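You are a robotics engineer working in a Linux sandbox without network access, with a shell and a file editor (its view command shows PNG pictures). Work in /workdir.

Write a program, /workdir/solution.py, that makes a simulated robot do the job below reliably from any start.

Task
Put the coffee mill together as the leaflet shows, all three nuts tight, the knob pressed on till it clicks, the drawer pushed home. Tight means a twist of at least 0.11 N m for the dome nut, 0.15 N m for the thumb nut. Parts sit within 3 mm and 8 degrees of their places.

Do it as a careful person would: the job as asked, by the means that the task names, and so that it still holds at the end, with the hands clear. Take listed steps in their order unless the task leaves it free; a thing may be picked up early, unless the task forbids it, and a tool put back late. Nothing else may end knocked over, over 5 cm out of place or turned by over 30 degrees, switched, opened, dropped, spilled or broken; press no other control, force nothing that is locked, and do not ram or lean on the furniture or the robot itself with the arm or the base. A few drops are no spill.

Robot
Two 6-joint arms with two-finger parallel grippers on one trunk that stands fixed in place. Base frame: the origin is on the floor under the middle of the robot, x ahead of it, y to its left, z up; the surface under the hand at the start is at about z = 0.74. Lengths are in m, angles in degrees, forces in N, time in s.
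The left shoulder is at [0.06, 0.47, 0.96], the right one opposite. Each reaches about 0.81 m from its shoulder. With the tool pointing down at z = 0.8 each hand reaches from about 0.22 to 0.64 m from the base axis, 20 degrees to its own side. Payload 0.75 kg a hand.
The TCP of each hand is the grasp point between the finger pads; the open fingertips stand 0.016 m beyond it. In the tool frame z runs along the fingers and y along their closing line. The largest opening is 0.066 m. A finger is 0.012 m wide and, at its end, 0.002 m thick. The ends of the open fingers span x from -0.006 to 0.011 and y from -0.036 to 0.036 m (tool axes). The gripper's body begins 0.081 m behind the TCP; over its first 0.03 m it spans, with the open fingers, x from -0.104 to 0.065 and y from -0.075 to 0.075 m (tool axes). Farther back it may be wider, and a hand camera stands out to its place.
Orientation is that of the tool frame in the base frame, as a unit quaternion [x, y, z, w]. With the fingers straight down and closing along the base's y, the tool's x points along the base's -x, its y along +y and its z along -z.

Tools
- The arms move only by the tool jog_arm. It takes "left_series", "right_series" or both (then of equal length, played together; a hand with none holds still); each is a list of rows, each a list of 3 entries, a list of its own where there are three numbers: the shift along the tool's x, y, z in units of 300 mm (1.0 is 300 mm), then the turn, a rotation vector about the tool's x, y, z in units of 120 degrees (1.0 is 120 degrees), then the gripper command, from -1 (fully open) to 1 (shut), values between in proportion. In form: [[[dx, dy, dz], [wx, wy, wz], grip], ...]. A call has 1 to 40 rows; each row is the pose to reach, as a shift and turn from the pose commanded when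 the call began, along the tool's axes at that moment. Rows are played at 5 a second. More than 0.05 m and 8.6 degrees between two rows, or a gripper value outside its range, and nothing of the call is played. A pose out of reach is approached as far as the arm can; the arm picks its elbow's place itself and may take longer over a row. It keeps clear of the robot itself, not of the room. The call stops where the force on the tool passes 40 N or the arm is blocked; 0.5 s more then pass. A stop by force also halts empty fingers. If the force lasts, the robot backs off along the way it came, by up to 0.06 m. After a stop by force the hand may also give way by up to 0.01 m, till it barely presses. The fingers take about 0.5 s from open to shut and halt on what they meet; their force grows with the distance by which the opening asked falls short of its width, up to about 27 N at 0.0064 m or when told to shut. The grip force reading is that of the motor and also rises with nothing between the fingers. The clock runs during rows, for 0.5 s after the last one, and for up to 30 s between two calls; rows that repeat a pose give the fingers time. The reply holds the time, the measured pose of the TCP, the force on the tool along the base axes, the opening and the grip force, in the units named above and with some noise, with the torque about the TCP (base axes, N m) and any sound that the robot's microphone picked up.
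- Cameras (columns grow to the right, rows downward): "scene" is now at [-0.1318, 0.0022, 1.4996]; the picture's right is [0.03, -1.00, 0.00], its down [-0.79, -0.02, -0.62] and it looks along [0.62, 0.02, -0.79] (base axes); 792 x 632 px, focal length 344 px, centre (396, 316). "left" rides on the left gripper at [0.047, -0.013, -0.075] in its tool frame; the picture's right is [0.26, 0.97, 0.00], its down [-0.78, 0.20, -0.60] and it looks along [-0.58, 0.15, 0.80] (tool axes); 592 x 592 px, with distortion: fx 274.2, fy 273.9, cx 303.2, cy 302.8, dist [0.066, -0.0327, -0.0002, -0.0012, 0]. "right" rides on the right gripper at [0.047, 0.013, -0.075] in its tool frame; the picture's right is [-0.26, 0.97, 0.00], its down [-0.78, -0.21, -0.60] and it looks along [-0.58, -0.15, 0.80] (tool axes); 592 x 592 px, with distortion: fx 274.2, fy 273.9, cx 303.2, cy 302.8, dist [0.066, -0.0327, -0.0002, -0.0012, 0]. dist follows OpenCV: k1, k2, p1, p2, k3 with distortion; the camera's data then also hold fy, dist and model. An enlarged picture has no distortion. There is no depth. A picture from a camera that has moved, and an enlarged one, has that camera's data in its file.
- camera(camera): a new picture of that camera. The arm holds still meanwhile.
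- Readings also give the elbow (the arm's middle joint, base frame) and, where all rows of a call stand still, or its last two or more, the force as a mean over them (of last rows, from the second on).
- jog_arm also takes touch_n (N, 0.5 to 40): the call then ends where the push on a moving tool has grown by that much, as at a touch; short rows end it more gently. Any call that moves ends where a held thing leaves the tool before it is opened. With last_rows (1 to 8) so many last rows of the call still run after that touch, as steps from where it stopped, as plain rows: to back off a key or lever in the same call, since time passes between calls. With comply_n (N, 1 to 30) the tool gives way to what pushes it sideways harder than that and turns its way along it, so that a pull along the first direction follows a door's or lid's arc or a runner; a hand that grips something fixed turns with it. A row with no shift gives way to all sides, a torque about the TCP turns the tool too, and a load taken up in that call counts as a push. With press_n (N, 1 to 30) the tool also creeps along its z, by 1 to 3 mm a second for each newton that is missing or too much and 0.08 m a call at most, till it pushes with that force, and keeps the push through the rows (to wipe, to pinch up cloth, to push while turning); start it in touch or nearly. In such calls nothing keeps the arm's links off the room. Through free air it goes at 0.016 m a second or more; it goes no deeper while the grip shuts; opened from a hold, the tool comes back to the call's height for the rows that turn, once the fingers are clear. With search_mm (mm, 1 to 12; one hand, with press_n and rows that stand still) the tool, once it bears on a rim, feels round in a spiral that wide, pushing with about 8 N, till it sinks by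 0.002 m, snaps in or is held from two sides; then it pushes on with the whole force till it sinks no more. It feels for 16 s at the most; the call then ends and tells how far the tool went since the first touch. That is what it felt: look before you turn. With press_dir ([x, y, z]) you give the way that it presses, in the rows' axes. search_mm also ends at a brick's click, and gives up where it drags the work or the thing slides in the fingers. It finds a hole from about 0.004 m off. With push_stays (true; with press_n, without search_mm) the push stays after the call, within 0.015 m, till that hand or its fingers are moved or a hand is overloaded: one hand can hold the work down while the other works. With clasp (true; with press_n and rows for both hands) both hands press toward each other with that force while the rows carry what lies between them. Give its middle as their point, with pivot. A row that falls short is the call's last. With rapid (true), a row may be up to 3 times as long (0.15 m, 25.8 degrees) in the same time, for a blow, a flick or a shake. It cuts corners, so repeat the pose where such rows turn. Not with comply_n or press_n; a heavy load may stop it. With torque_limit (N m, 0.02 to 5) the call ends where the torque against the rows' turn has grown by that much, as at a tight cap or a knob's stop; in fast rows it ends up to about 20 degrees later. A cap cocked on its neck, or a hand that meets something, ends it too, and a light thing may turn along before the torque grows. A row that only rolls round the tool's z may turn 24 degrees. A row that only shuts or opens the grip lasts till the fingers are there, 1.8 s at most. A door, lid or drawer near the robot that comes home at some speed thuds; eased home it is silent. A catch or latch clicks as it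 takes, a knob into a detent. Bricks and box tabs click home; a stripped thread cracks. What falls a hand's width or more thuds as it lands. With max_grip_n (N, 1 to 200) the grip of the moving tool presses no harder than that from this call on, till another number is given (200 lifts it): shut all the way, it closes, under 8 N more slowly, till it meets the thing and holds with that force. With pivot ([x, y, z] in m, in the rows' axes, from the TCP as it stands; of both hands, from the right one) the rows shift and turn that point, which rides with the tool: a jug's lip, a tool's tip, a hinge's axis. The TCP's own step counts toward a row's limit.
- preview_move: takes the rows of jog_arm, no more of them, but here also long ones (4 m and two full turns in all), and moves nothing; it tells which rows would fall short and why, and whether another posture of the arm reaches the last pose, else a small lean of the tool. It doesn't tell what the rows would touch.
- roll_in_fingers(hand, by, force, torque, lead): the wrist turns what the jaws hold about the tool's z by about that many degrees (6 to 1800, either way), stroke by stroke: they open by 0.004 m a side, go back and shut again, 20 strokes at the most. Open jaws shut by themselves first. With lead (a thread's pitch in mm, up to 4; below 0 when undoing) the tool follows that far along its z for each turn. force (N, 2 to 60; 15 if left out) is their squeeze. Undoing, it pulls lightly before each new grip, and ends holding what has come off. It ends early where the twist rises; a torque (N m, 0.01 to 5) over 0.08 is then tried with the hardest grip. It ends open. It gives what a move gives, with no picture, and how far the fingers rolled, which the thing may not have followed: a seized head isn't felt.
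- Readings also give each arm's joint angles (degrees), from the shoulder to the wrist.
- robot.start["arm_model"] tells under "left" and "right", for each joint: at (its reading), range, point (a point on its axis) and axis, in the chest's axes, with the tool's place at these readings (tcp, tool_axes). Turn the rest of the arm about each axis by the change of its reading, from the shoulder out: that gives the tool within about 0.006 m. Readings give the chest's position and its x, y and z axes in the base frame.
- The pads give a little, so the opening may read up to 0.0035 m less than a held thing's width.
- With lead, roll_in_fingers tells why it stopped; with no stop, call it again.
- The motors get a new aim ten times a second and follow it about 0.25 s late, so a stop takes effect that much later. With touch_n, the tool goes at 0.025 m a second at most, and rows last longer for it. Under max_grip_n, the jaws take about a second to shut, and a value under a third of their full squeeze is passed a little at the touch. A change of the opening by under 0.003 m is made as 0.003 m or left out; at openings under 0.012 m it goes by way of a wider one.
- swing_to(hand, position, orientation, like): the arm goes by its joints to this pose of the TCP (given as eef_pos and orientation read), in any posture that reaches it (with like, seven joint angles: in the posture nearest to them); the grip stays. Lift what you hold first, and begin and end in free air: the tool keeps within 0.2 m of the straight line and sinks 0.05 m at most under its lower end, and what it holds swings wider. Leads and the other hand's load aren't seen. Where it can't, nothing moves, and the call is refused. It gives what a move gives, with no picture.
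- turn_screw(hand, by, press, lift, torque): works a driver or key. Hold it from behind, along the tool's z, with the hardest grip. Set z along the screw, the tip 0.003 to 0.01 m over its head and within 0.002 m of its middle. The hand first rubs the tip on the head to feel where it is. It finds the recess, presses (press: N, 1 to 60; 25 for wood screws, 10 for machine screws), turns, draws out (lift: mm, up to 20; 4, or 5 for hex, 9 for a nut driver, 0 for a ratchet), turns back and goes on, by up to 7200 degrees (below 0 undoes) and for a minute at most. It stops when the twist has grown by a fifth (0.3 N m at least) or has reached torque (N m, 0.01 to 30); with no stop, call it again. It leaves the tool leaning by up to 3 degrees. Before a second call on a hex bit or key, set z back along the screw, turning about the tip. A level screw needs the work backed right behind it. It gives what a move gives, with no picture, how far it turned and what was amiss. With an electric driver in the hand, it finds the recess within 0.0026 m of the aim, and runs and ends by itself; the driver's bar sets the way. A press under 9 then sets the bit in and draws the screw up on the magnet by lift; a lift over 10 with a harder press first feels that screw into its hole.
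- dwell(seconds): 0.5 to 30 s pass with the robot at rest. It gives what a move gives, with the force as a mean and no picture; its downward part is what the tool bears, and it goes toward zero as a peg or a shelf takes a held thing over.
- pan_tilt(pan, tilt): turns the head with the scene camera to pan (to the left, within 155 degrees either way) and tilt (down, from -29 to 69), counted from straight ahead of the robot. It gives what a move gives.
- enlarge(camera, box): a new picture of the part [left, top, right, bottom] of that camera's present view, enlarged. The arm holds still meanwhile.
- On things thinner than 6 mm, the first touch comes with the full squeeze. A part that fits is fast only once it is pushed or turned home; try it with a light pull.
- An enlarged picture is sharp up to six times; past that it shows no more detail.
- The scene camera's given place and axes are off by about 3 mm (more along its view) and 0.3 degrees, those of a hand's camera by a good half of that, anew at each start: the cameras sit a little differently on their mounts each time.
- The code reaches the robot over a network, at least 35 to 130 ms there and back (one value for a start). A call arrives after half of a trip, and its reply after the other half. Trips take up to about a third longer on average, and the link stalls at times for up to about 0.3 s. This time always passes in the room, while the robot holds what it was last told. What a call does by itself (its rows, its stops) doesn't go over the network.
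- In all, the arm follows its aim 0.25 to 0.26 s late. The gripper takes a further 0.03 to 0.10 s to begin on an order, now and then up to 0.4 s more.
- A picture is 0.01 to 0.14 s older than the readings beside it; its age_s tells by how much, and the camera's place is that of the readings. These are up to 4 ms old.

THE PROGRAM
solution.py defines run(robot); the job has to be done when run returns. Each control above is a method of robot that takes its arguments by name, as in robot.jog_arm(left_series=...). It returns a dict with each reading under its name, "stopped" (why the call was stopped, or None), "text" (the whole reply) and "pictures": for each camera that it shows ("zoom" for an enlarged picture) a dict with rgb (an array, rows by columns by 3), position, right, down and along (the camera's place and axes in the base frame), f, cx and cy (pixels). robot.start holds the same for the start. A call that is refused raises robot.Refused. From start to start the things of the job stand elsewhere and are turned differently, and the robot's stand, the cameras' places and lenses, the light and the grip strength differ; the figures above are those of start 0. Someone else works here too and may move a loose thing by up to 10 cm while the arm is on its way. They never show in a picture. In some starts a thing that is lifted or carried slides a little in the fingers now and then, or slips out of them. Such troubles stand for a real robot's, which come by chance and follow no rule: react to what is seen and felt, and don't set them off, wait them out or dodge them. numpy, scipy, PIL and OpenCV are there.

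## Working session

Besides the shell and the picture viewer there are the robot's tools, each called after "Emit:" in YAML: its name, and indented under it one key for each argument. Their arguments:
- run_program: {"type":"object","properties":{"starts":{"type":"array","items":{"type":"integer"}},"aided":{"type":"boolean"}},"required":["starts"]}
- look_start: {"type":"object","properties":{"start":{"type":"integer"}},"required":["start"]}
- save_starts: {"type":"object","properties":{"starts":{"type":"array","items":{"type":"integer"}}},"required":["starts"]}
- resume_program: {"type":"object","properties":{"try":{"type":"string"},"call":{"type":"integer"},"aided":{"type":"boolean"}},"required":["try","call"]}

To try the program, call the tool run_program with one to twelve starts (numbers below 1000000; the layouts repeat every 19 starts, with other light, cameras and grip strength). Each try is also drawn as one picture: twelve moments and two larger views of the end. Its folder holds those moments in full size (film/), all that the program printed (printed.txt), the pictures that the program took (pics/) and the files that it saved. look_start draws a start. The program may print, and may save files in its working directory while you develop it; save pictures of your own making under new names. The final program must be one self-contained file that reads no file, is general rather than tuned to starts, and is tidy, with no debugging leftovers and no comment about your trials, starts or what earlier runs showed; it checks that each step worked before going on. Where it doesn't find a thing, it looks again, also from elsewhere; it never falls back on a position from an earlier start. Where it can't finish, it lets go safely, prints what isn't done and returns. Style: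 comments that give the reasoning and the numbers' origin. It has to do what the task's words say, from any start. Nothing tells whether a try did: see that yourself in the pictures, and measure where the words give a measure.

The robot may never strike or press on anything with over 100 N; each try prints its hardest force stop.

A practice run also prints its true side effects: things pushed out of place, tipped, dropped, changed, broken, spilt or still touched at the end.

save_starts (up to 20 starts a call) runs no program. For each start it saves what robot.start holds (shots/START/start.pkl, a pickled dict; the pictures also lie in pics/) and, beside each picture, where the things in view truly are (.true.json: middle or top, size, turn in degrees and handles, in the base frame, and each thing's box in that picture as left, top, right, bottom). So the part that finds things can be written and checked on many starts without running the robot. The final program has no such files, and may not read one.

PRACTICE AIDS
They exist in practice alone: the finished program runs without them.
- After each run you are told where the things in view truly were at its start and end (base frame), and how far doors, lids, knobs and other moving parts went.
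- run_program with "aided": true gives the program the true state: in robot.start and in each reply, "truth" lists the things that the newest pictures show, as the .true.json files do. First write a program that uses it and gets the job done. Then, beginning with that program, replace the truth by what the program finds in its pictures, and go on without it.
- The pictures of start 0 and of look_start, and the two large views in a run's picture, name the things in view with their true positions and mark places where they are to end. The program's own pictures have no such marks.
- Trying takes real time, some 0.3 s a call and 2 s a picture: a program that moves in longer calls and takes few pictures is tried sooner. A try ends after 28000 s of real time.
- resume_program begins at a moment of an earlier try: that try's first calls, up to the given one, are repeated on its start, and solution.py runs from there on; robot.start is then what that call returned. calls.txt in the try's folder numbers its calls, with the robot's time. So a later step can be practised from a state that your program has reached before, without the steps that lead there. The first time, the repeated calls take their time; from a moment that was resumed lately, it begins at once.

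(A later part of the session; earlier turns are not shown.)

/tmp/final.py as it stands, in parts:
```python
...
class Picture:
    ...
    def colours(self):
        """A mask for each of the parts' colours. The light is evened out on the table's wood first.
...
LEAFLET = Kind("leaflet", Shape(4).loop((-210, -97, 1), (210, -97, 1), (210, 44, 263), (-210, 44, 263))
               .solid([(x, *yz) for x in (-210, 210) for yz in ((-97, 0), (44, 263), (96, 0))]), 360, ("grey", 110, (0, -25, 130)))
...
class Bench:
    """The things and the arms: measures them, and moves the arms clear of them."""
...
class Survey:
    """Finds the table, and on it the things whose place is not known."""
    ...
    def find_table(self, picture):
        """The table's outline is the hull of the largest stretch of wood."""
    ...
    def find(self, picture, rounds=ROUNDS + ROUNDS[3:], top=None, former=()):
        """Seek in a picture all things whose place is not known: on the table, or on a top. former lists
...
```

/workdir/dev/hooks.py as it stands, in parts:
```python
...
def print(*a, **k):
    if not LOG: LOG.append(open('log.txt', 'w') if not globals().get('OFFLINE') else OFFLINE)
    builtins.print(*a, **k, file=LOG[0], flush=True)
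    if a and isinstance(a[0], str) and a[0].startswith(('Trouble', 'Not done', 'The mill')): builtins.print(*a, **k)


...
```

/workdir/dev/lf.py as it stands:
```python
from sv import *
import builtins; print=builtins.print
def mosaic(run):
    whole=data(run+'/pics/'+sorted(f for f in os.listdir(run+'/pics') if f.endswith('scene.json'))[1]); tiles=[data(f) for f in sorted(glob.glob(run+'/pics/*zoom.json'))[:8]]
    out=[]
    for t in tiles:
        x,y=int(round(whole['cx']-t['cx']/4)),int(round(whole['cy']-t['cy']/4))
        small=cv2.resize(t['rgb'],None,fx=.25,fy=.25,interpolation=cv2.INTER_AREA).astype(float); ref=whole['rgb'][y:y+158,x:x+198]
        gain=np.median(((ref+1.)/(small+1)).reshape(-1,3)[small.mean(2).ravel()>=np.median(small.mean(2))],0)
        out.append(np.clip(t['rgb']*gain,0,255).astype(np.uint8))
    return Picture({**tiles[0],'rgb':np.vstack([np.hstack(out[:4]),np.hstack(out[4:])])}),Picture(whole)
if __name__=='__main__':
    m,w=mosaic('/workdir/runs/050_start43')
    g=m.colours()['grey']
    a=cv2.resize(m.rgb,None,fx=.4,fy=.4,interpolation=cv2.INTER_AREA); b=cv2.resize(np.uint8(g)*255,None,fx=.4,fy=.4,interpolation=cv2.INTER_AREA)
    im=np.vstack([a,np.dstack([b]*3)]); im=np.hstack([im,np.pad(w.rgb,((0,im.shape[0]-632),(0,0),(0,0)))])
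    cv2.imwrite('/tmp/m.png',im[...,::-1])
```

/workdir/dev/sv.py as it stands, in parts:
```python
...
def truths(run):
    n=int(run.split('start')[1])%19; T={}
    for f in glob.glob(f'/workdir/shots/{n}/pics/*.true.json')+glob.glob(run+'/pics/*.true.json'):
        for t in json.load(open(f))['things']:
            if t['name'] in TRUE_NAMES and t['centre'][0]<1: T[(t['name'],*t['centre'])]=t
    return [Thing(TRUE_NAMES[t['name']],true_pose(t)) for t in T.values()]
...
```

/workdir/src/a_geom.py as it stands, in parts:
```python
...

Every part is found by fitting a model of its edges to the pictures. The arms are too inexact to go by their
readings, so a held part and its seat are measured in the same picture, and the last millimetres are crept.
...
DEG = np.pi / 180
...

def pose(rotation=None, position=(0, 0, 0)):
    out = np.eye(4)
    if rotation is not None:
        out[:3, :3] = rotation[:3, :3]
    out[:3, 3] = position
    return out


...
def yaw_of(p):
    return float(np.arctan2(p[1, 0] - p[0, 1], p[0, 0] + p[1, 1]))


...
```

```bash
cd /workdir; cat src/h_hands.py; cat src/l_run.py; cat dev/t_cap.py dev/tidy.sh dev/build.sh
```

```text
# ---------------------------------------------------------------- picking and putting

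HOVER = 0.045  # a descent this long lets the arm settle on its line, and the camera sees past the part
# Where a thing is to go: to any of the goals, by a descent from height. The hand also has to be free
# with the thing moved as in "also", and of the pieces in "shun". grips and arms narrow the choice.
Target = namedtuple("Target", "goals height also grips arms shun", defaults=(HOVER, (), None, None, ()))
Plan = namedtuple("Plan", "arm grip goal cost")


class Hands:
    """Chooses how to hold a thing, picks it up and puts it down."""

    def __init__(self, bench, survey):
        self.bench, self.survey = bench, survey

    @staticmethod
    def effort(arm, tools, height):
        """Strain at the tool poses and above them, and a charge for tilting the hand."""
        strain = np.maximum(arm.strain(tools), arm.strain(shift(z=height) @ tools))
        lowest = (tools[..., 2, :3] @ HAND.corners.T).min(-1) + tools[..., 2, 3]
        return np.where(lowest > TABLE, strain + ((np.pi - lean_of(tools)) / (40 * DEG)) ** 2, np.inf)

    def room(self, arm, tool, width, height, obstacles, least=1.5 * MM):
        """The wider of two openings with which the hand can come down on a tool pose, else None."""
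        for spare in (16 * MM, 8 * MM)[width == CASE.grips[0].width:]:
            gap = min(width + spare, arm.OPEN)
            rooms = (self.bench.clearance(arm, arm.links.inverse(shift(z=z) @ tool), gap, obstacles, 0.01)
                     for z in np.r_[0, 0.008, np.arange(0.02, height, 0.02), height])
            if all(table > least - MM and rest > least for table, rest in rooms):
                return gap
        return None

    def plan(self, thing, start, target, limit=np.inf, alone=False):
        """The easiest way to take a thing from start to a target in one grip, or None. With start None
        the thing is held already. With alone, the other things do not count."""
        kind, goals, arms = thing.kind, np.array(target.goals), target.arms or self.bench.arms
        options = target.grips or kind.grips_at(start)
        tools, moves = np.array([grip.tool for grip in options]), [np.eye(4), *target.also]
        costs = np.array([np.mean([self.effort(arm, goals[:, None] @ move @ tools, target.height) for move in moves], 0)
                          + (0 if start is None else self.effort(arm, start @ tools, HOVER)) for arm in arms])
        others, known = [] if alone else self.bench.obstacles(thing, *self.bench.arms), {}

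        def free(arm, place, grip, height, shun=()):
            tool = place @ grip.tool
            key = (arm, *tool.round(4).flat)
            if key not in known:
                itself = [] if start is None else [(kind.shape, place)]
                known[key] = self.room(arm, tool, grip.width, height, [*others, *itself, *shun]) is not None
            return known[key]

        for index in np.argsort(costs, axis=None)[:np.count_nonzero(costs < limit)]:
            a, n, g = np.unravel_index(index, costs.shape)
            arm, grip = arms[a], options[g]
            if (start is None or free(arm, start, grip, HOVER)) and all(
                    free(arm, goals[n] @ move, grip, target.height, target.shun) for move in moves):
                return Plan(arm, grip, goals[n], costs[a, n, g])
        return None

    # -------- taking and letting go

    def close_look(self, arm, thing, shifts, rivals=()):
        """Measure a loose thing in this arm's own frame. rivals are other poses that it may have."""
        def doubt():
            if kind is CASE:
                return Doubt(thing, shifts * 0.8, (0.6, 0.6, 1.5))
            turning = kind.period or not upright(thing.pose)
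            return Doubt(thing, (shifts, shifts, 1.5), (0.5, 0.5, shifts if turning else 0), thing.corners.mean(0))

        kind, guesses, fits = thing.kind, [thing.local, *rivals], []
        points = np.vstack([carry(shift(*side) @ guess, kind.shape.corners) for guess in guesses
                            for side in product((-2 * shifts * MM, 2 * shifts * MM), repeat=2)])
        picture = self.bench.snap(arm, None if kind is CASE else points)
        for thing.local in guesses:
            support = self.bench.measure([picture], [doubt()])[thing]
            # The few edges of a guess that is mostly hidden prove little.
            fits.append((support * min(self.bench.shown(picture, kind.shape, thing.pose, thing) / 0.4, 1), thing.local))
        support, thing.local = max(fits, key=lambda fit: fit[0])
        if support < 0.5:
            thing.local = guesses[0]
            self.survey.refuted.append((kind, guesses[0]))
            raise Trouble(f"the {kind.name} is not where it was seen")

    def pick(self, thing, plan):
        """Close the jaws on a thing. It is looked at again on the way down, as it may have been moved."""
        arm, grip = plan.arm, plan.grip
        arm.opening = arm.OPEN
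        for _ in range(3):
            aimed = thing.pose @ grip.tool
            self.bench.travel(arm, shift(z=HOVER) @ aimed)
            self.close_look(arm, thing, 5, self.survey.perches(thing))
            change = offset(aimed, thing.pose @ grip.tool)
            if norm(change[:2]) < 8 * MM and norm(change[3:]) < 10 * DEG:
                break
        arm.reach(thing.pose @ grip.tool)
        opening = self.room(arm, thing.pose @ grip.tool, grip.width, HOVER, self.bench.obstacles(), least=-2 * MM)
        if opening is None:
            raise Trouble(f"there is no room for the fingers round the {thing.kind.name}")
        arm.opening = opening
        arm.creep(shift(z=18 * MM) @ thing.pose @ grip.tool, fine=0, pace=4 * MM)
        self.close_look(arm, thing, 2)
        tool = thing.pose @ grip.tool
        if arm.creep(tool, fine=np.inf, pace=3 * MM) > 5 * MM:
            raise Trouble(f"the fingers met something above the {thing.kind.name}")
        print('pick', thing.kind.name, arm.side, 'miss', ((inv(tool) @ arm.pose)[:3, 3] / MM).round(1), (rotvec(inv(tool) @ arm.pose) / DEG).round(1))  # dev
        arm.set_opening(0.0)
        print('gap', arm.gap, grip.width)  # dev
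        # The pads give, so the opening reads up to 3.5 mm less than the width.
        if not -5 * MM < arm.gap - grip.width < 2.5 * MM:
            raise Trouble(f"the jaws missed the {thing.kind.name}")
        thing.attach(arm)
        if thing.kind is not CASE:
            # The jaws have drawn the part into their middle.
            thing.local = shift(y=-carry(thing.local @ grip.tool, PAD)[1]) @ thing.local

    def lift(self, thing, plan):
        self.pick(thing, plan)
        self.bench.retreat(plan.arm, HOVER)
        if not self.see_held(thing):
            raise Trouble(f"the {thing.kind.name} has slipped in the fingers")

    @staticmethod
    def held_doubt(thing, scale=1.0):
        """A held thing can slide along the pads and swing about the closing line."""
        return Doubt(thing, np.array([2, 0.5, 2]) * scale, np.array([1.5, 4, 4 if thing.kind.period else 1]) * scale, PAD)

    def see_held(self, thing):
        """Measure how a thing sits in the fingers. Tells whether it could be made out."""
        arm, before, fits = thing.parent, thing.local, []
        if arm.gap < 3 * MM:
            raise Trouble(f"the {thing.kind.name} has slipped out of the fingers")
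        # If it is not as it was taken, it may have slid, or swung about the closing line.
        swung = [nudged(before, np.array([0, 0, 0, 0, angle * DEG, 0]), PAD) for angle in range(-80, 81, 20)]
        for guesses, scale, enough in (([before], 1, 0.7), ([before], 3, 0.6), (swung, 3, 0.45)):
            picture = self.bench.snap(arm, np.vstack([carry(arm.pose @ guess, thing.kind.shape.corners) for guess in guesses]))
            for thing.local in guesses:
                fits.append((self.bench.measure([picture], [self.held_doubt(thing, scale)])[thing] - 0.05 * (guesses is swung), thing.local))
            support, thing.local = max(fits, key=lambda fit: fit[0])
            if support > enough:
                return True
        thing.local = before
        return False

    def let_go(self, arm, *but):
        """Open as wide as there is room for, because the arm swings by 4 mm as it starts upward."""
        others = self.bench.obstacles(*but)
        arm.set_opening(arm.gap + next((spare for spare in (24 * MM, 16 * MM) if self.bench.clearance(
            arm, arm.posture, arm.gap + spare, others, 0.01)[1] > 3 * MM), 10 * MM))
        self.bench.retreat(arm, HOVER)
        arm.opening = arm.OPEN

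    def release(self, thing, parent=None):
        arm = thing.parent
        arm.hold()
        thing.attach(parent)
        self.let_go(arm, thing)

    # -------- moving things about the table

    def free_spots(self, thing, rest, keep_out=(), margin=0.03):
        """For each place on the table that is free by a margin, the poses that a thing can have there in that rest.
        Places near to it, to the mill and to the robot come first."""
        shape = thing.kind.shape
        rest = shift(*-carry(rest, shape.middle)[:2], TABLE) @ rest
        turned = np.array(twins(np.eye(4), 0)) @ rest
        outlines = np.array([carry(spot, shape.skin[::3])[:, :2] for spot in turned])
        others = self.bench.obstacles(thing) + list(keep_out)
        taken = KDTree(np.vstack([carry(at, other.skin)[:, :2] for other, at in others]))
        ends = thing.pose[:2, 3], self.bench.the(CASE).pose[:2, 3]
        places = product(np.arange(0.26, 0.6, 0.03), np.arange(-0.45, 0.46, 0.03))
        for x, y in sorted(places, key=lambda p: norm(p - ends[0]) + norm(p - ends[1]) + 2 * abs(p[0] - 0.33)):
            free = self.survey.on_table(outlines + (x, y), 0.025).all(1)
            free &= np.isinf(taken.query(outlines + (x, y), distance_upper_bound=margin)[0]).all(1)
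            spots = list(shift(x, y) @ turned[free])
            if spots and gap_between([(shape, spots[0])], others, 0.02) >= 0.02:
                yield spots

    @staticmethod
    def rest_of(thing):
        return min(thing.kind.rests, key=lambda rest: abs(lean_of(rest) - lean_of(thing.pose)))

    def set_down(self, thing, goal):
        """Lower a held thing till the table bears it, and let go."""
        arm = thing.parent
        self.bench.travel(arm, shift(z=HOVER) @ goal @ inv(thing.local))
        self.see_held(thing)
        arm.creep(shift(z=-3 * MM) @ goal @ inv(thing.local), thing.local[:3, 3], fine=10 * MM, pace=2.5 * MM)
        print('down', offset(thing.pose, goal)[:3] / MM)  # dev
        self.release(thing)
        thing.local = shift(z=TABLE - carry(goal, thing.kind.shape.corners)[:, 2].min()) @ goal

    def set_aside(self, thing, keep_out=(), shun=()):
        """Take a loose thing to a free spot, off the pieces in keep_out, where the hand has room even
        with the pieces in shun."""
        for limit in (6, np.inf):
            for spots in self.free_spots(thing, self.rest_of(thing), keep_out):
                plan = self.plan(thing, thing.pose, Target(spots, shun=shun), limit)
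                if plan is not None:
                    self.lift(thing, plan)
                    return self.set_down(thing, plan.goal)
        raise Trouble(f"there is no free spot for the {thing.kind.name}")

    def put_back(self, thing):
        """Set a held thing down on the table: if possible well clear of everything and the right way up,
        at worst as it hangs in the fingers."""
        arm, grips = thing.parent, [Grip(inv(thing.local), thing.parent.gap)]
        for limit, margin, rest in product((6, np.inf), (0.07, 0.03), [*thing.kind.rests, pose(thing.pose)]):
            # If it has slid, the fingertips may reach the table before it does.
            lowest = min(carry(rest @ at, shape.corners)[:, 2].min() for shape, at in [
                (thing.kind.shape, np.eye(4)), *arm.pieces(grips[0].tool, arm.OPEN)[:2]])
            for spots in self.free_spots(thing, shift(z=2 * MM - lowest) @ rest, margin=margin):
                plan = self.plan(thing, None, Target(spots, grips=grips, arms=[arm]), limit)
                if plan is not None:
                    return self.set_down(thing, plan.goal)
        raise Trouble(f"there is no free spot for the {thing.kind.name}")

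    def fetch(self, thing, target):
        """Lift a thing with a grip that suits the target. While there is none, it is first set down
        where another grip or the other hand can take it."""
        if thing.local is None:
            raise Trouble(f"the {thing.kind.name} is not to be seen")
        for _ in range(4):
            plan = self.plan(thing, thing.pose, target)
            # Setting down and picking up again is reckoned as an effort of 2.
            step = self.relay(thing, target, plan.cost - 2 if plan else np.inf) if plan is None or plan.cost > 4.5 else None
            if step is None and plan is None:
                break
            if step is None:
                print('plan', thing.kind.name, plan.arm.side, round(plan.cost, 2), 'tilt', round(180 - lean_of(thing.pose @ plan.grip.tool) / DEG), round(180 - lean_of(plan.grip.tool) / DEG))  # dev
                self.lift(thing, plan)
                return plan
            print('relay', thing.kind.name, step.arm.side, step.goal[:3, 3] / MM, round(lean_of(step.goal) / DEG), round(step.cost, 1))  # dev
            self.lift(thing, step)
            self.set_down(thing, step.goal)
        self.survey.refuted.append((thing.kind, thing.pose))
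        raise Trouble(f"no hand can take the {thing.kind.name} to its place")

    def estimator(self, thing, target):
        """A function that tells for many poses at once the least effort between each and the target.
        Whether the hand has room is checked at the target only."""
        plans = [self.plan(thing, None, target._replace(grips=[grip], arms=[arm]), 10)
                 for arm, grip in product(self.bench.arms, target.grips)]
        return lambda poses: np.min([np.full(len(poses), np.inf)] + [
            plan.cost + self.effort(plan.arm, poses @ plan.grip.tool, HOVER) for plan in plans if plan], 0)

    def relay(self, thing, target, limit):
        """A plan to the spot by way of which the target is reached with the least effort, if that is under
        limit. Where there is no such spot, the thing is taken to where it is easy to handle."""
        kind, choices = thing.kind, []
        if lean_of(thing.pose) > 150 * DEG:
            # A thing on its head is tipped onto its side, about the line that suits a hand best.
            leaning = [grip for grip in kind.lying_grips if abs(lean_of(grip.tool) - 40 * DEG) < DEG]
            plan = self.plan(thing, None, Target(twins(thing.pose, kind.period), grips=leaning))
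            thing.local = plan.goal if plan else thing.local
        there = self.estimator(thing, Target([thing.pose], grips=kind.grips_at(thing.pose)))
        for rest in (rest for rest in kind.rests if lean_of(rest) < lean_of(thing.pose) + 30 * DEG):
            spots = np.array(sum(self.free_spots(thing, rest), []))
            onward = self.estimator(thing, target._replace(grips=target.grips or kind.grips_at(rest)))(spots)
            handy = np.linalg.norm(np.abs(spots[:, :2, 3]) - (0.35, 0.25), axis=1)
            choices += zip(there(spots), onward, handy, spots)
        best = None
        for first, second, _, spot in sorted(choices, key=lambda choice: choice[0] + choice[1])[:600:3]:
            if first + second >= limit:
                break
            plan = self.plan(thing, thing.pose, Target([spot]), limit - second)
            onward = plan and self.plan(thing, spot, target, limit - plan.cost)
            if onward:
                best, limit = plan, plan.cost + onward.cost - 0.5
        if limit == np.inf:
            spots = [choice[3] for choice in sorted(choices, key=lambda choice: choice[0] + 30 * choice[2])[:100]]
            return self.plan(thing, thing.pose, Target(spots))
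        return best


# ---------------------------------------------------------------- the job

class Job:
    TRIES = 6  # for each step

    def __init__(self, robot):
        self.bench = Bench(robot)
        self.survey = Survey(self.bench)
        self.hands = Hands(self.bench, self.survey)
        self.spot, self.mill = WorkSpot(self.hands), Mill(self.hands)
        self.nuts = Nuts(self.mill)

    def steps(self):
        """The leaflet's steps in their order. Each checks its own result, and can be begun again."""
        def parts(*kinds):
            return [(f"the {kind.name} put in", partial(self.mill.add, kind)) for kind in kinds]

        return [("the parts found", self.look_round), ("the case set within reach", self.spot.place_case),
                *parts(CONE, RING, HOPPER),
                ("the first thumb nut tight", partial(self.nuts.thumb_nut, 0)),
                ("the second thumb nut tight", partial(self.nuts.thumb_nut, 1)),
                *parts(BUSH, SPRING, COLLAR, CRANK),
                ("the dome nut tight", self.nuts.dome_nut), ("the knob pressed on", self.mill.press_knob),
                ("the drawer pushed home", self.mill.push_drawer)]

    def look_round(self):
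        for arm in self.bench.arms:
            arm.hold()
        self.survey.overview()
        self.bench.calibrate()
        self.survey.look_closer()

    def clear_hands(self):
        """Set down what a hand still holds, note what it has lost, and take the hands out of the work."""
        # The hand that leans most may be under the other one.
        for arm in sorted(self.bench.arms, key=lambda arm: lean_of(arm.pose)):
            arm.hold()
            thing = next((thing for thing in self.bench.things if thing.parent is arm), None)
            if thing is None:
                if not self.bench.parked(arm):
                    self.hands.let_go(arm)
            elif thing.kind is CASE:
                self.hands.release(thing)
            elif arm.gap > 3 * MM:
                if thing.kind is DRAWER:
                    self.mill.back_out(thing)
                self.bench.retreat(arm)
                self.hands.see_held(thing)
                self.hands.put_back(thing)
            else:
                # What slipped out over its seat may have dropped into it.
                seats = [seat for seat in self.mill.seats.get(thing.kind, []) if norm(offset(seat.pose(), thing.pose)[:2]) < 0.01]
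                if seats:
                    seats[0].assume(thing, seats[0].rest)
                else:
                    thing.parent = thing.local = None
                self.hands.let_go(arm)

    def recover(self):
        self.clear_hands()
        self.survey.overview()
        self.survey.look_closer()

    def attempt(self, step):
        """Tells whether a step came off."""
        for count in range(self.TRIES):
            try:
                if count:
                    self.recover()
                step()
                return True
            except Exception as trouble:  # whatever went wrong, the hands have to be cleared
                print(f"Trouble: {trouble}.")
                if not isinstance(trouble, Trouble): print('Trouble', traceback.format_exc())  # dev
        return False

    def finish(self):
        self.clear_hands()
        for arm in self.bench.arms:
            self.bench.park(arm)

    def run(self):
        steps = self.steps()
        while steps and self.attempt(steps[0][1]):
            self.mill.checkpoint(f's{len(self.steps()) - len(steps) + 1:02d}')  # dev
            steps.pop(0)
        self.attempt(self.finish)
        print("Not done: " + ", ".join(name for name, _ in steps) + "." if steps else "The mill is put together.")


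def run(robot):
    Job(robot).run()

import calendar
_jog, _END = Arm.jog, calendar.timegm(time.strptime('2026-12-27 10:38', '%Y-%m-%d %H:%M'))
def _capped(self, *a, **k):
    if time.time() > _END: builtins.print('cut off by my practice clock'); raise SystemExit
    return _jog(self, *a, **k)
Arm.jog = _capped
#!/bin/bash
# usage: tidy.sh OUT [tail files]
cd /workdir; out=$1; shift; cat src/*.py | grep -v '# dev$' | cat - "$@" > $out; python -m py_compile $out && wc -l $out
#!/bin/bash
# usage: build.sh [dev tail files...]
cd /workdir; cat src/*.py dev/hooks.py "$@" > solution.py; python -m py_compile solution.py && python -c "
import time;t=time.time();exec(open('/workdir/solution.py').read());print('import',round(time.time()-t,2))"
```

```bash
cd /workdir; nproc; head -120 runs/054_start80/log.txt | cut -c1-200; ls runs/054_start80/pics | head -40; cat dev/sv.py | head -60; sed -n 1,200p src/d_parts.py | grep -n -i -B1 -A12 leaflet | head -80
```

```text
2
  rated case 0.52 [ 250.  -144.7] 0 85
  opening -1 51 0.0 18
  rated hopper 0.7 [ 443.2 -131.8] 0 62
  rated parts block 0.34 [761.4  66.1] 0 5
  rated crank 0.68 [497.4  86.5] 0 -110
  rated knob 0.43 [ 315.3 -466.1] 82 12
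  rated ring burr 0.31 [ 793.6 -140. ] 102 7
  rated drawer 0.26 [ 610.9 -149. ] 0 -6
  rated collar 0.75 [ 350.5 -370.3] 0 0
  rated thumb nut 0.75 [259.4 164.8] 0 0
  rated thumb nut 0.73 [481.2 143.3] 0 0
  rated bush 0.71 [496.1 302.6] 0 0
  rated spring 0.35 [573.4 -63.2] 90 90
  rated cone burr 0.36 [368.9 314.7] 96 86
  rated ring burr 0.31 [ 793.6 -140. ] 102 7
  rated drawer 0.26 [ 610.9 -149. ] 0 -6
 fit 1 call 15 t 32.7: case [-3.4 -1.3 -3.9] [ 0.7 -0.2 1.7] | case:0.92(400)
calib [ 0.  -0.3 -0.2  1.2 -0.2 -1.8  0.   0.   0.  -0.  -0.   0. ] [-1.7 -0.4] [-0.  -0.  -0.1 -0.1 -0.2  0.2]
 fit 2 call 17 t 36.5: case [ 0.3 1.3 -2.2] [ 0.1 0.3 -0.2] | case:0.79(400)
  opening -1 40 0.28 20
calib [ 0.1 -0.5 -0.   0.9 -0.2 -1.2  0.  -0.   0.  -0.  -0.  -0. ] [-1.1  1. ] [ 0.5  0.5 -0.7  0.   0.1 -0.1]
 fit 3 call 19 t 42.6: case [-1.5 -0.9 1.6] [ 0.6 0.6 -0.1] | case:0.92(399)
calib [ 0.1 -0.4 -0.   0.9 -0.6 -1.7  0.   0.   0.  -0.  -0.   0. ] [-0.  -0.9] [-0.9  0.1  0.7  0.8  0.6  0.2]
 fit 4 call 22 t 52.4: case [-4.9 9.9 -2.1] [-1.3 -1.6 -1.8] | case:0.94(400)
calib [ 0.2 -0.5  0.2  0.9 -0.5 -1.9 -0.4 -0.6  0.   2.7  0.8 -2.8] [-1.9  0.1] [-0.2  0.6 -0.2 -2.  -0.7 -0.5]
 fit 5 call 24 t 55.8: case [-1.6 0.1 0.5] [ 0.6 0.3 -0.5] | case:0.94(400)
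calib [ 0.2 -0.5  0.1  0.9 -0.5 -2.1 -0.1 -0.5 -0.1  2.2  1.  -2.3] [-2.5 -0.4] [-0.9  0.1  0.1  0.7  0.1 -0.9]
 fit 6 call 26 t 62.1: case [5.2 6.2 6.2] [ 0.3 -0.8 -0.1] | case:0.59(400)
 fit 7 call 28 t 65.1: case [1.6 1.1 1.2] [-0.8 -0.6 -0.1] | case:0.98(399)
calib [ 0.2 -0.6  0.2  0.9 -0.5 -2.1 -0.3 -0.5  0.   2.6  0.7 -2.8] [-1.8  0.7] [ 1.2  0.   0.6 -1.6 -1.  -0.1]
  rated drawer 0.3 [ 605.  -104.2] 0 -93
  rated dome nut 0.61 [ 413.3 -274.8] 180 0
  rated drawer 0.3 [ 605.  -104.2] 0 -93
  rated ring burr 0.28 [ 577.  -153.8] 180 0
  rated ring burr 0.28 [ 577.  -153.8] 180 0
  rated drawer 0.31 [725.6  37.2] 0 1
  rated ring burr 0.25 [578.5  17. ] 0 6
  rated drawer 0.31 [725.6  37.2] 0 1
  rated ring burr 0.25 [578.5  17. ] 0 6
  rated ring burr 0.42 [334.6 160.4] 102 120
  rated drawer 0.59 [329.3 176.3] 0 -117
=== s01 at call 47 t 128.7 cpu 44
slide right [320. -30. 740.] 135.0 ['hopper']
 fit 8 call 50 t 139.8: hopper [-2.  3.9 3.9] [-0.3 -0.1 0.2] | hopper:0.92(400)
   creep [ -1.8   3.8 -23.2] [-0.4 -0.   0.2] lead [1.5 0.9 2.8] f [4.  1.7 4.9]
   creep [-0.8  1.4 -5. ] [-0.1  0.1  0.4] lead [1.1 1.9 3.1] f [2.  1.2 5.9]
   creep [ 0.5  2.2 -0.4] [ 0.3 -0.2  0.1] lead [1.8 3.3 3.6] f [-5.  -5.7  4.7]
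 fit 9 call 53 t 141.8: hopper [0.2 0.2 0.4] [-0.2 -0.  0.1] | hopper:0.90(400)
   creep [  0.5   2.8 -17.9] [ 0.1 -0.2  0.1] lead [1.7 3.7 3.7] f [-5.  -5.7  4.7]
   creep [  1.1   2.6 -13.9] [ 0.3 -0.4 -0. ] lead [2.5 4.9 4.7] f [-7.4 -7.2  5.2]
   creep [ 1.9  2.7 -9.6] [ 0.6 -0.6  0.1] lead [3.7 6.2 6.1] f [-11.9 -11.7   3.8]
   creep [ 0.9 -0.  -5.9] [ 0.  -0.6  0.1] lead [3.7 5.  6.9] f [-12.7 -11.1   3.3]
   creep [-2.4 -2.3 -5.9] [-0.5  0.3  0.1] lead [1.  2.8 3.8] f [3.9 3.2 4.7]
   creep [-2.1 -2.6 -4.2] [-0.8  0.6  0. ] lead [0.2 1.5 2.5] f [3.3 3.3 4.4]
   creep [-1.  -1.5 -1. ] [-0.4  0.3  0. ] lead [0.3 1.2 2.7] f [ 0.9 -0.6  4.3]
pick hopper right miss [-1.   1.4 -1. ] [-0.4 -0.4  0. ]
gap 0.0208 0.022
 fit 10 call 62 t 149.5: hopper [-0.2 0.1 0.9] [ 0.2 -0.1 -7.1] | hopper:0.76(400)
 fit 11 call 64 t 152.8: hopper [ 0.1 0. -0.1] [-0.1 -0.1 -0.6] | hopper:0.89(400)
   creep [  1.7  -1.  -49. ] [ 0.2  0.1 -0.8] lead [ 2.8 -0.1  1.8] f [2.7 2.3 3.4]
   creep [  0.   -0.7 -30.5] [ 0.1  0.1 -0.5] lead [ 3.  -0.9  2.3] f [1.9 1.9 4.4]
   creep [ -0.7   0.8 -11.5] [0.1 0.  0.3] lead [ 2.6 -0.2  3.3] f [3.2 2.6 2.3]
   creep [-0.7  1.1 -9. ] [0.1 0.2 0.3] lead [0.6 3.  3.3] f [3.6 1.3 3.4]
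   creep [-0.2  0.5 -6.9] [0.  0.1 0.2] lead [0.7 2.9 2.9] f [1.9 0.4 5.8]
   creep [-0.5  0.2 -6.6] [-0.   0.2  0.1] lead [0.4 2.9 0.7] f [-0.1 -0.3  6.9]
   creep [-0.9 -0.8 -6. ] [-0.1  0.4  0.1] lead [-0.   2.1 -1.2] f [ 1.3 -0.1 10.7]
down [-0.9 -0.8 -3. ]
 fit 12 call 75 t 168.8: case [-1.1 2.  1. ] [-0.6 -0.1 0.1] | case:0.99(370)
   creep [ -1.5   3.2 -27.8] [-0.9  0.1  0.5] lead [0.5 1.4 0.3] f [2.8 1.4 6.6]
   creep [-1.9  0.7 -8.7] [-0.3  0.1 -0.1] lead [-1.   1.7  1.4] f [2.6 2.  6.3]
   creep [-0.1  0.1 -1.1] [ 0. -0. -0.] lead [-0.8  1.7  0.3] f [2.7 1.9 6.3]
 fit 13 call 78 t 171.0: case [-0.1 0.6 0.4] [-0.2 -0.1 0.1] | case:0.99(293)
   creep [  0.5   0.4 -18.6] [-0.3 -0.2  0.1] lead [0.1 1.1 0.4] f [2.7 1.9 6.3]
   creep [ -0.1   1.  -15.2] [-0.1 -0.2  0.1] lead [-0.3  1.9  0.7] f [1.2 0.3 4.7]
   creep [  0.1  -0.3 -13. ] [ 0.   0.  -0.2] lead [-0.1  1.1 -0.1] f [1.6 0.3 5.6]
   creep [ 0.1 -0.8 -9.7] [-0.  -0.  -0.2] lead [ 0.8 -0.2  0.2] f [1.2 3.1 5.6]
   creep [-0.1 -0.1 -6.8] [-0. -0. -0.] lead [0.7 0.  0.1] f [0.7 2.9 5.8]
   creep [ 0.   0.1 -3.8] [-0. -0. -0.] lead [0.6 0.4 0.1] f [1.4 2.5 5.5]
   creep [ 0.1  0.1 -0.2] [-0.  -0.   0.1] lead [0.5 0.4 0.7] f [0.9 2.6 6.1]
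pick case right miss [ 0.1  0.1 -0.2] [-0.  -0.   0.1]
gap 0.0422 0.0424
 fit 14 call 87 t 182.7: case [ 0.8 -0.3 -0.9] [0.1 0.1 0.4] | case:1.00(248)
slid [-1.9  6.2] 1
 fit 15 call 91 t 186.6: case [-1.7 -0.2 3. ] [-0.7 -0.4 0.1] | case:0.99(363)
=== s02 at call 91 t 186.6 cpu 53
plan cone burr left 6.98 tilt 37 60
 fit 16 call 94 t 210.8: cone burr [-0.1 1.9 0.1] [0. 0. 4.5] | cone:0.32(386)
Trouble: the cone burr is not where it was seen.
  rated case 0.56 [325.9 -39.7] 0 134
  opening -1 47 0.04 35
  rated hopper 0.71 [ 444.1 -185.3] 0 29
  rated crank 0.69 [497.4  86.5] 0 -111
  rated drawer 0.6 [327.8 175.2] 0 -118
  rated knob 0.43 [ 315.3 -466.3] 82 14
  rated ring burr 0.31 [ 793.6 -140. ] 102 7
  rated ring burr 0.25 [769.1 -76. ] 102 -20
  rated thumb nut 0.75 [259.5 164.8] 0 0
  rated thumb nut 0.75 [259.5 164.8] 0 0
  rated collar 0.74 [ 350.6 -370.4] 0 0
  rated thumb nut 0.72 [481.1 143.4] 0 0
  rated bush 0.72 [496.5 302.6] 0 0
  rated dome nut 0.41 [ 413.7 -274.6] 180 -90
  rated spring 0.32 [573.4 -63.4] 90 89
  rated cone burr 0.35 [369.5 461. ] 96 -87
  rated ring burr 0.31 [ 793.6 -140. ] 102 7
  rated ring burr 0.25 [769.1 -76. ] 102 -20
  rated ring burr 0.36 [376.9  57.5] 0 30
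plan cone burr left 6.19 tilt 37 60
 fit 17 call 114 t 259.9: cone burr [ 3.1 -3.7 0. ] [ 0.  0. -2.2] | cone:0.48(383)
Trouble: the cone burr is not where it was seen.
  rated case 0.56 [325.8 -39.7] 0 134
  opening -1 47 0.05 49
  rated hopper 0.71 [ 444.1 -185.3] 0 29
  rated crank 0.69 [497.4  86.5] 0 -111
  rated drawer 0.61 [327.7 175.2] 0 -118
  rated knob 0.43 [ 315.3 -466.1] 82 12
  rated ring burr 0.43 [392.5 339.7] 180 0
  rated collar 0.75 [ 350.6 -370.4] 0 0
  rated thumb nut 0.74 [259.4 164.8] 0 0
  rated thumb nut 0.74 [259.4 164.8] 0 0
000_left.json
000_left.png
000_right.json
000_right.png
000_scene.json
000_scene.png
006_scene.json
006_scene.png
007_zoom.json
007_zoom.png
008_zoom.json
008_zoom.png
009_zoom.json
009_zoom.png
010_zoom.json
010_zoom.png
011_zoom.json
011_zoom.png
012_zoom.json
012_zoom.png
013_zoom.json
013_zoom.png
014_zoom.json
014_zoom.png
017_left.json
017_left.png
019_left.json
019_left.png
022_left.json
022_left.png
026_right.json
026_right.png
029_right.json
029_right.png
032_right.json
032_right.png
034_right.json
034_right.png
037_right.json
037_right.png
"""offline survey data"""
import sys,json,glob,os
sys.path.insert(0,'/workdir/dev')
from rf import *
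RUNS=sorted(glob.glob('/workdir/runs/03[34]_start*'))
def data(path):
    d=json.load(open(path)); d['rgb']=np.array(Image.open(path[:-5]+'.png').convert('RGB')); return d
def truths(run):
    n=int(run.split('start')[1])%19; T={}
    for f in glob.glob(f'/workdir/shots/{n}/pics/*.true.json')+glob.glob(run+'/pics/*.true.json'):
        for t in json.load(open(f))['things']:
            if t['name'] in TRUE_NAMES and t['centre'][0]<1: T[(t['name'],*t['centre'])]=t
    return [Thing(TRUE_NAMES[t['name']],true_pose(t)) for t in T.values()]
def mosaic(run):
    whole=data(sorted(glob.glob(run+'/pics/*scene.json'))[1]); tiles=[data(f) for f in sorted(glob.glob(run+'/pics/*zoom.json'))]
    out=[]
    for t in tiles:
        x,y=int(round(whole['cx']-t['cx']/4)),int(round(whole['cy']-t['cy']/4))
        small=cv2.resize(t['rgb'],None,fx=.25,fy=.25,interpolation=cv2.INTER_AREA).astype(float); ref=whole['rgb'][y:y+158,x:x+198]
        gain=np.median(((ref+1.)/(small+1)).reshape(-1,3)[small.mean(2).ravel()>=np.median(small.mean(2))],0)
        out.append(np.clip(t['rgb']*gain,0,255).astype(np.uint8))
    n=len(out)//2
    return Picture({**tiles[0],'rgb':np.vstack([np.hstack(out[:n]),np.hstack(out[n:])])})
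153-              grips((0, 24, 25), 56.6, (90, 270)) + grips((0, -3.7, 36), 7.4, (0, 180)))
154:# What only stands in the way: the block that the parts came on, with its pegs, and the leaflet on its stand.
155-BLOCK = Kind("parts block", Shape(1.5).box(-70, 70, -24, 24, 0, 15).block(-58, 58, -4, 4, 15, 24), 180, ("grey", 35, (0, 0, 15)))
156:LEAFLET = Kind("leaflet", Shape(4).loop((-210, -97, 1), (210, -97, 1), (210, 44, 263), (-210, 44, 263))
157-               .solid([(x, *yz) for x in (-210, 210) for yz in ((-97, 0), (44, 263), (96, 0))]), 360, ("grey", 110, (0, -25, 130)))
158-TOPS = {BLOCK: 0.016, CASE: 0.08}  # the heights of the flat tops on which a small part may stand instead of the table
```

```bash
cd /workdir; cat > dev/lf3.py <<'EOF'
from lf import *
import builtins,time; print=builtins.print
run='/workdir/runs/054_start80'
m,w=mosaic(run)
class B: pass
b=Bench.__new__(Bench); b.arms=[]; b.robot=B(); b.robot.start={'pictures':{'scene':{'position':w.pose[:3,3]}}}
for s in (1,-1):
    a=B(); a.links=B(); a.links.shoulder=np.array([.06,.47*s,.96]); b.arms.append(a)
s=Survey(b); s.find_table(m); R=[]
Survey.rated=lambda self,score,kind,place,thing:R.append((score,kind,place))
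s.find(m,s.ROUNDS[:2])
for sc,k,p in R: print(k.name,round(sc,2),p[:3,3].round(3),round(yaw_of(p)/DEG))
for t in truths(run): print('T',t.kind.name,t.pose[:3,3].round(3),round(yaw_of(t.pose)/DEG))
g=m.colours()[LEAFLET.colour]
a=cv2.resize(m.rgb,None,fx=.4,fy=.4,interpolation=cv2.INTER_AREA); bb=cv2.resize(np.uint8(g)*255,None,fx=.4,fy=.4,interpolation=cv2.INTER_AREA)
im=np.vstack([a,np.dstack([bb]*3)]); im=np.hstack([im,np.pad(w.rgb,((0,im.shape[0]-632),(0,0),(0,0)))])
cv2.imwrite('/tmp/m.png',im[...,::-1])
EOF
cd dev; time python lf3.py
```

```text
leaflet -0.52 [0.5 0.2 0.7] -92
leaflet -0.88 [0.9 0.1 0.7] -87
case 0.52 [ 0.2 -0.1  0.7] 85
case 0.52 [ 0.2 -0.1  0.7] 85
case 0.22 [0.6 0.  0.7] 93
case 0.16 [ 0.6 -0.1  0.7] 83
case 0.13 [0.9 0.3 0.7] -4
case 0.12 [ 0.4 -0.1  0.7] -5
T case [ 0.2 -0.1  0.7] 85
T ring burr [0.4 0.1 0.7] 27
T hopper [ 0.4 -0.1  0.7] -118
T bush [0.5 0.3 0.7] -16
T spring [0.2 0.4 0.7] 64
T collar [ 0.3 -0.4  0.7] 122
T crank [0.5 0.1 0.7] -111
T drawer [0.3 0.2 0.7] -118
T thumb nut [0.5 0.1 0.7] 135
T thumb nut [0.3 0.2 0.7] 140
T dome nut [ 0.4 -0.3  0.7] -42
T knob [ 0.3 -0.5  0.8] 14
T leaflet [0.6 0.  0.7] -87
real	0m5.353s
user	0m4.595s
sys	0m0.875s
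```

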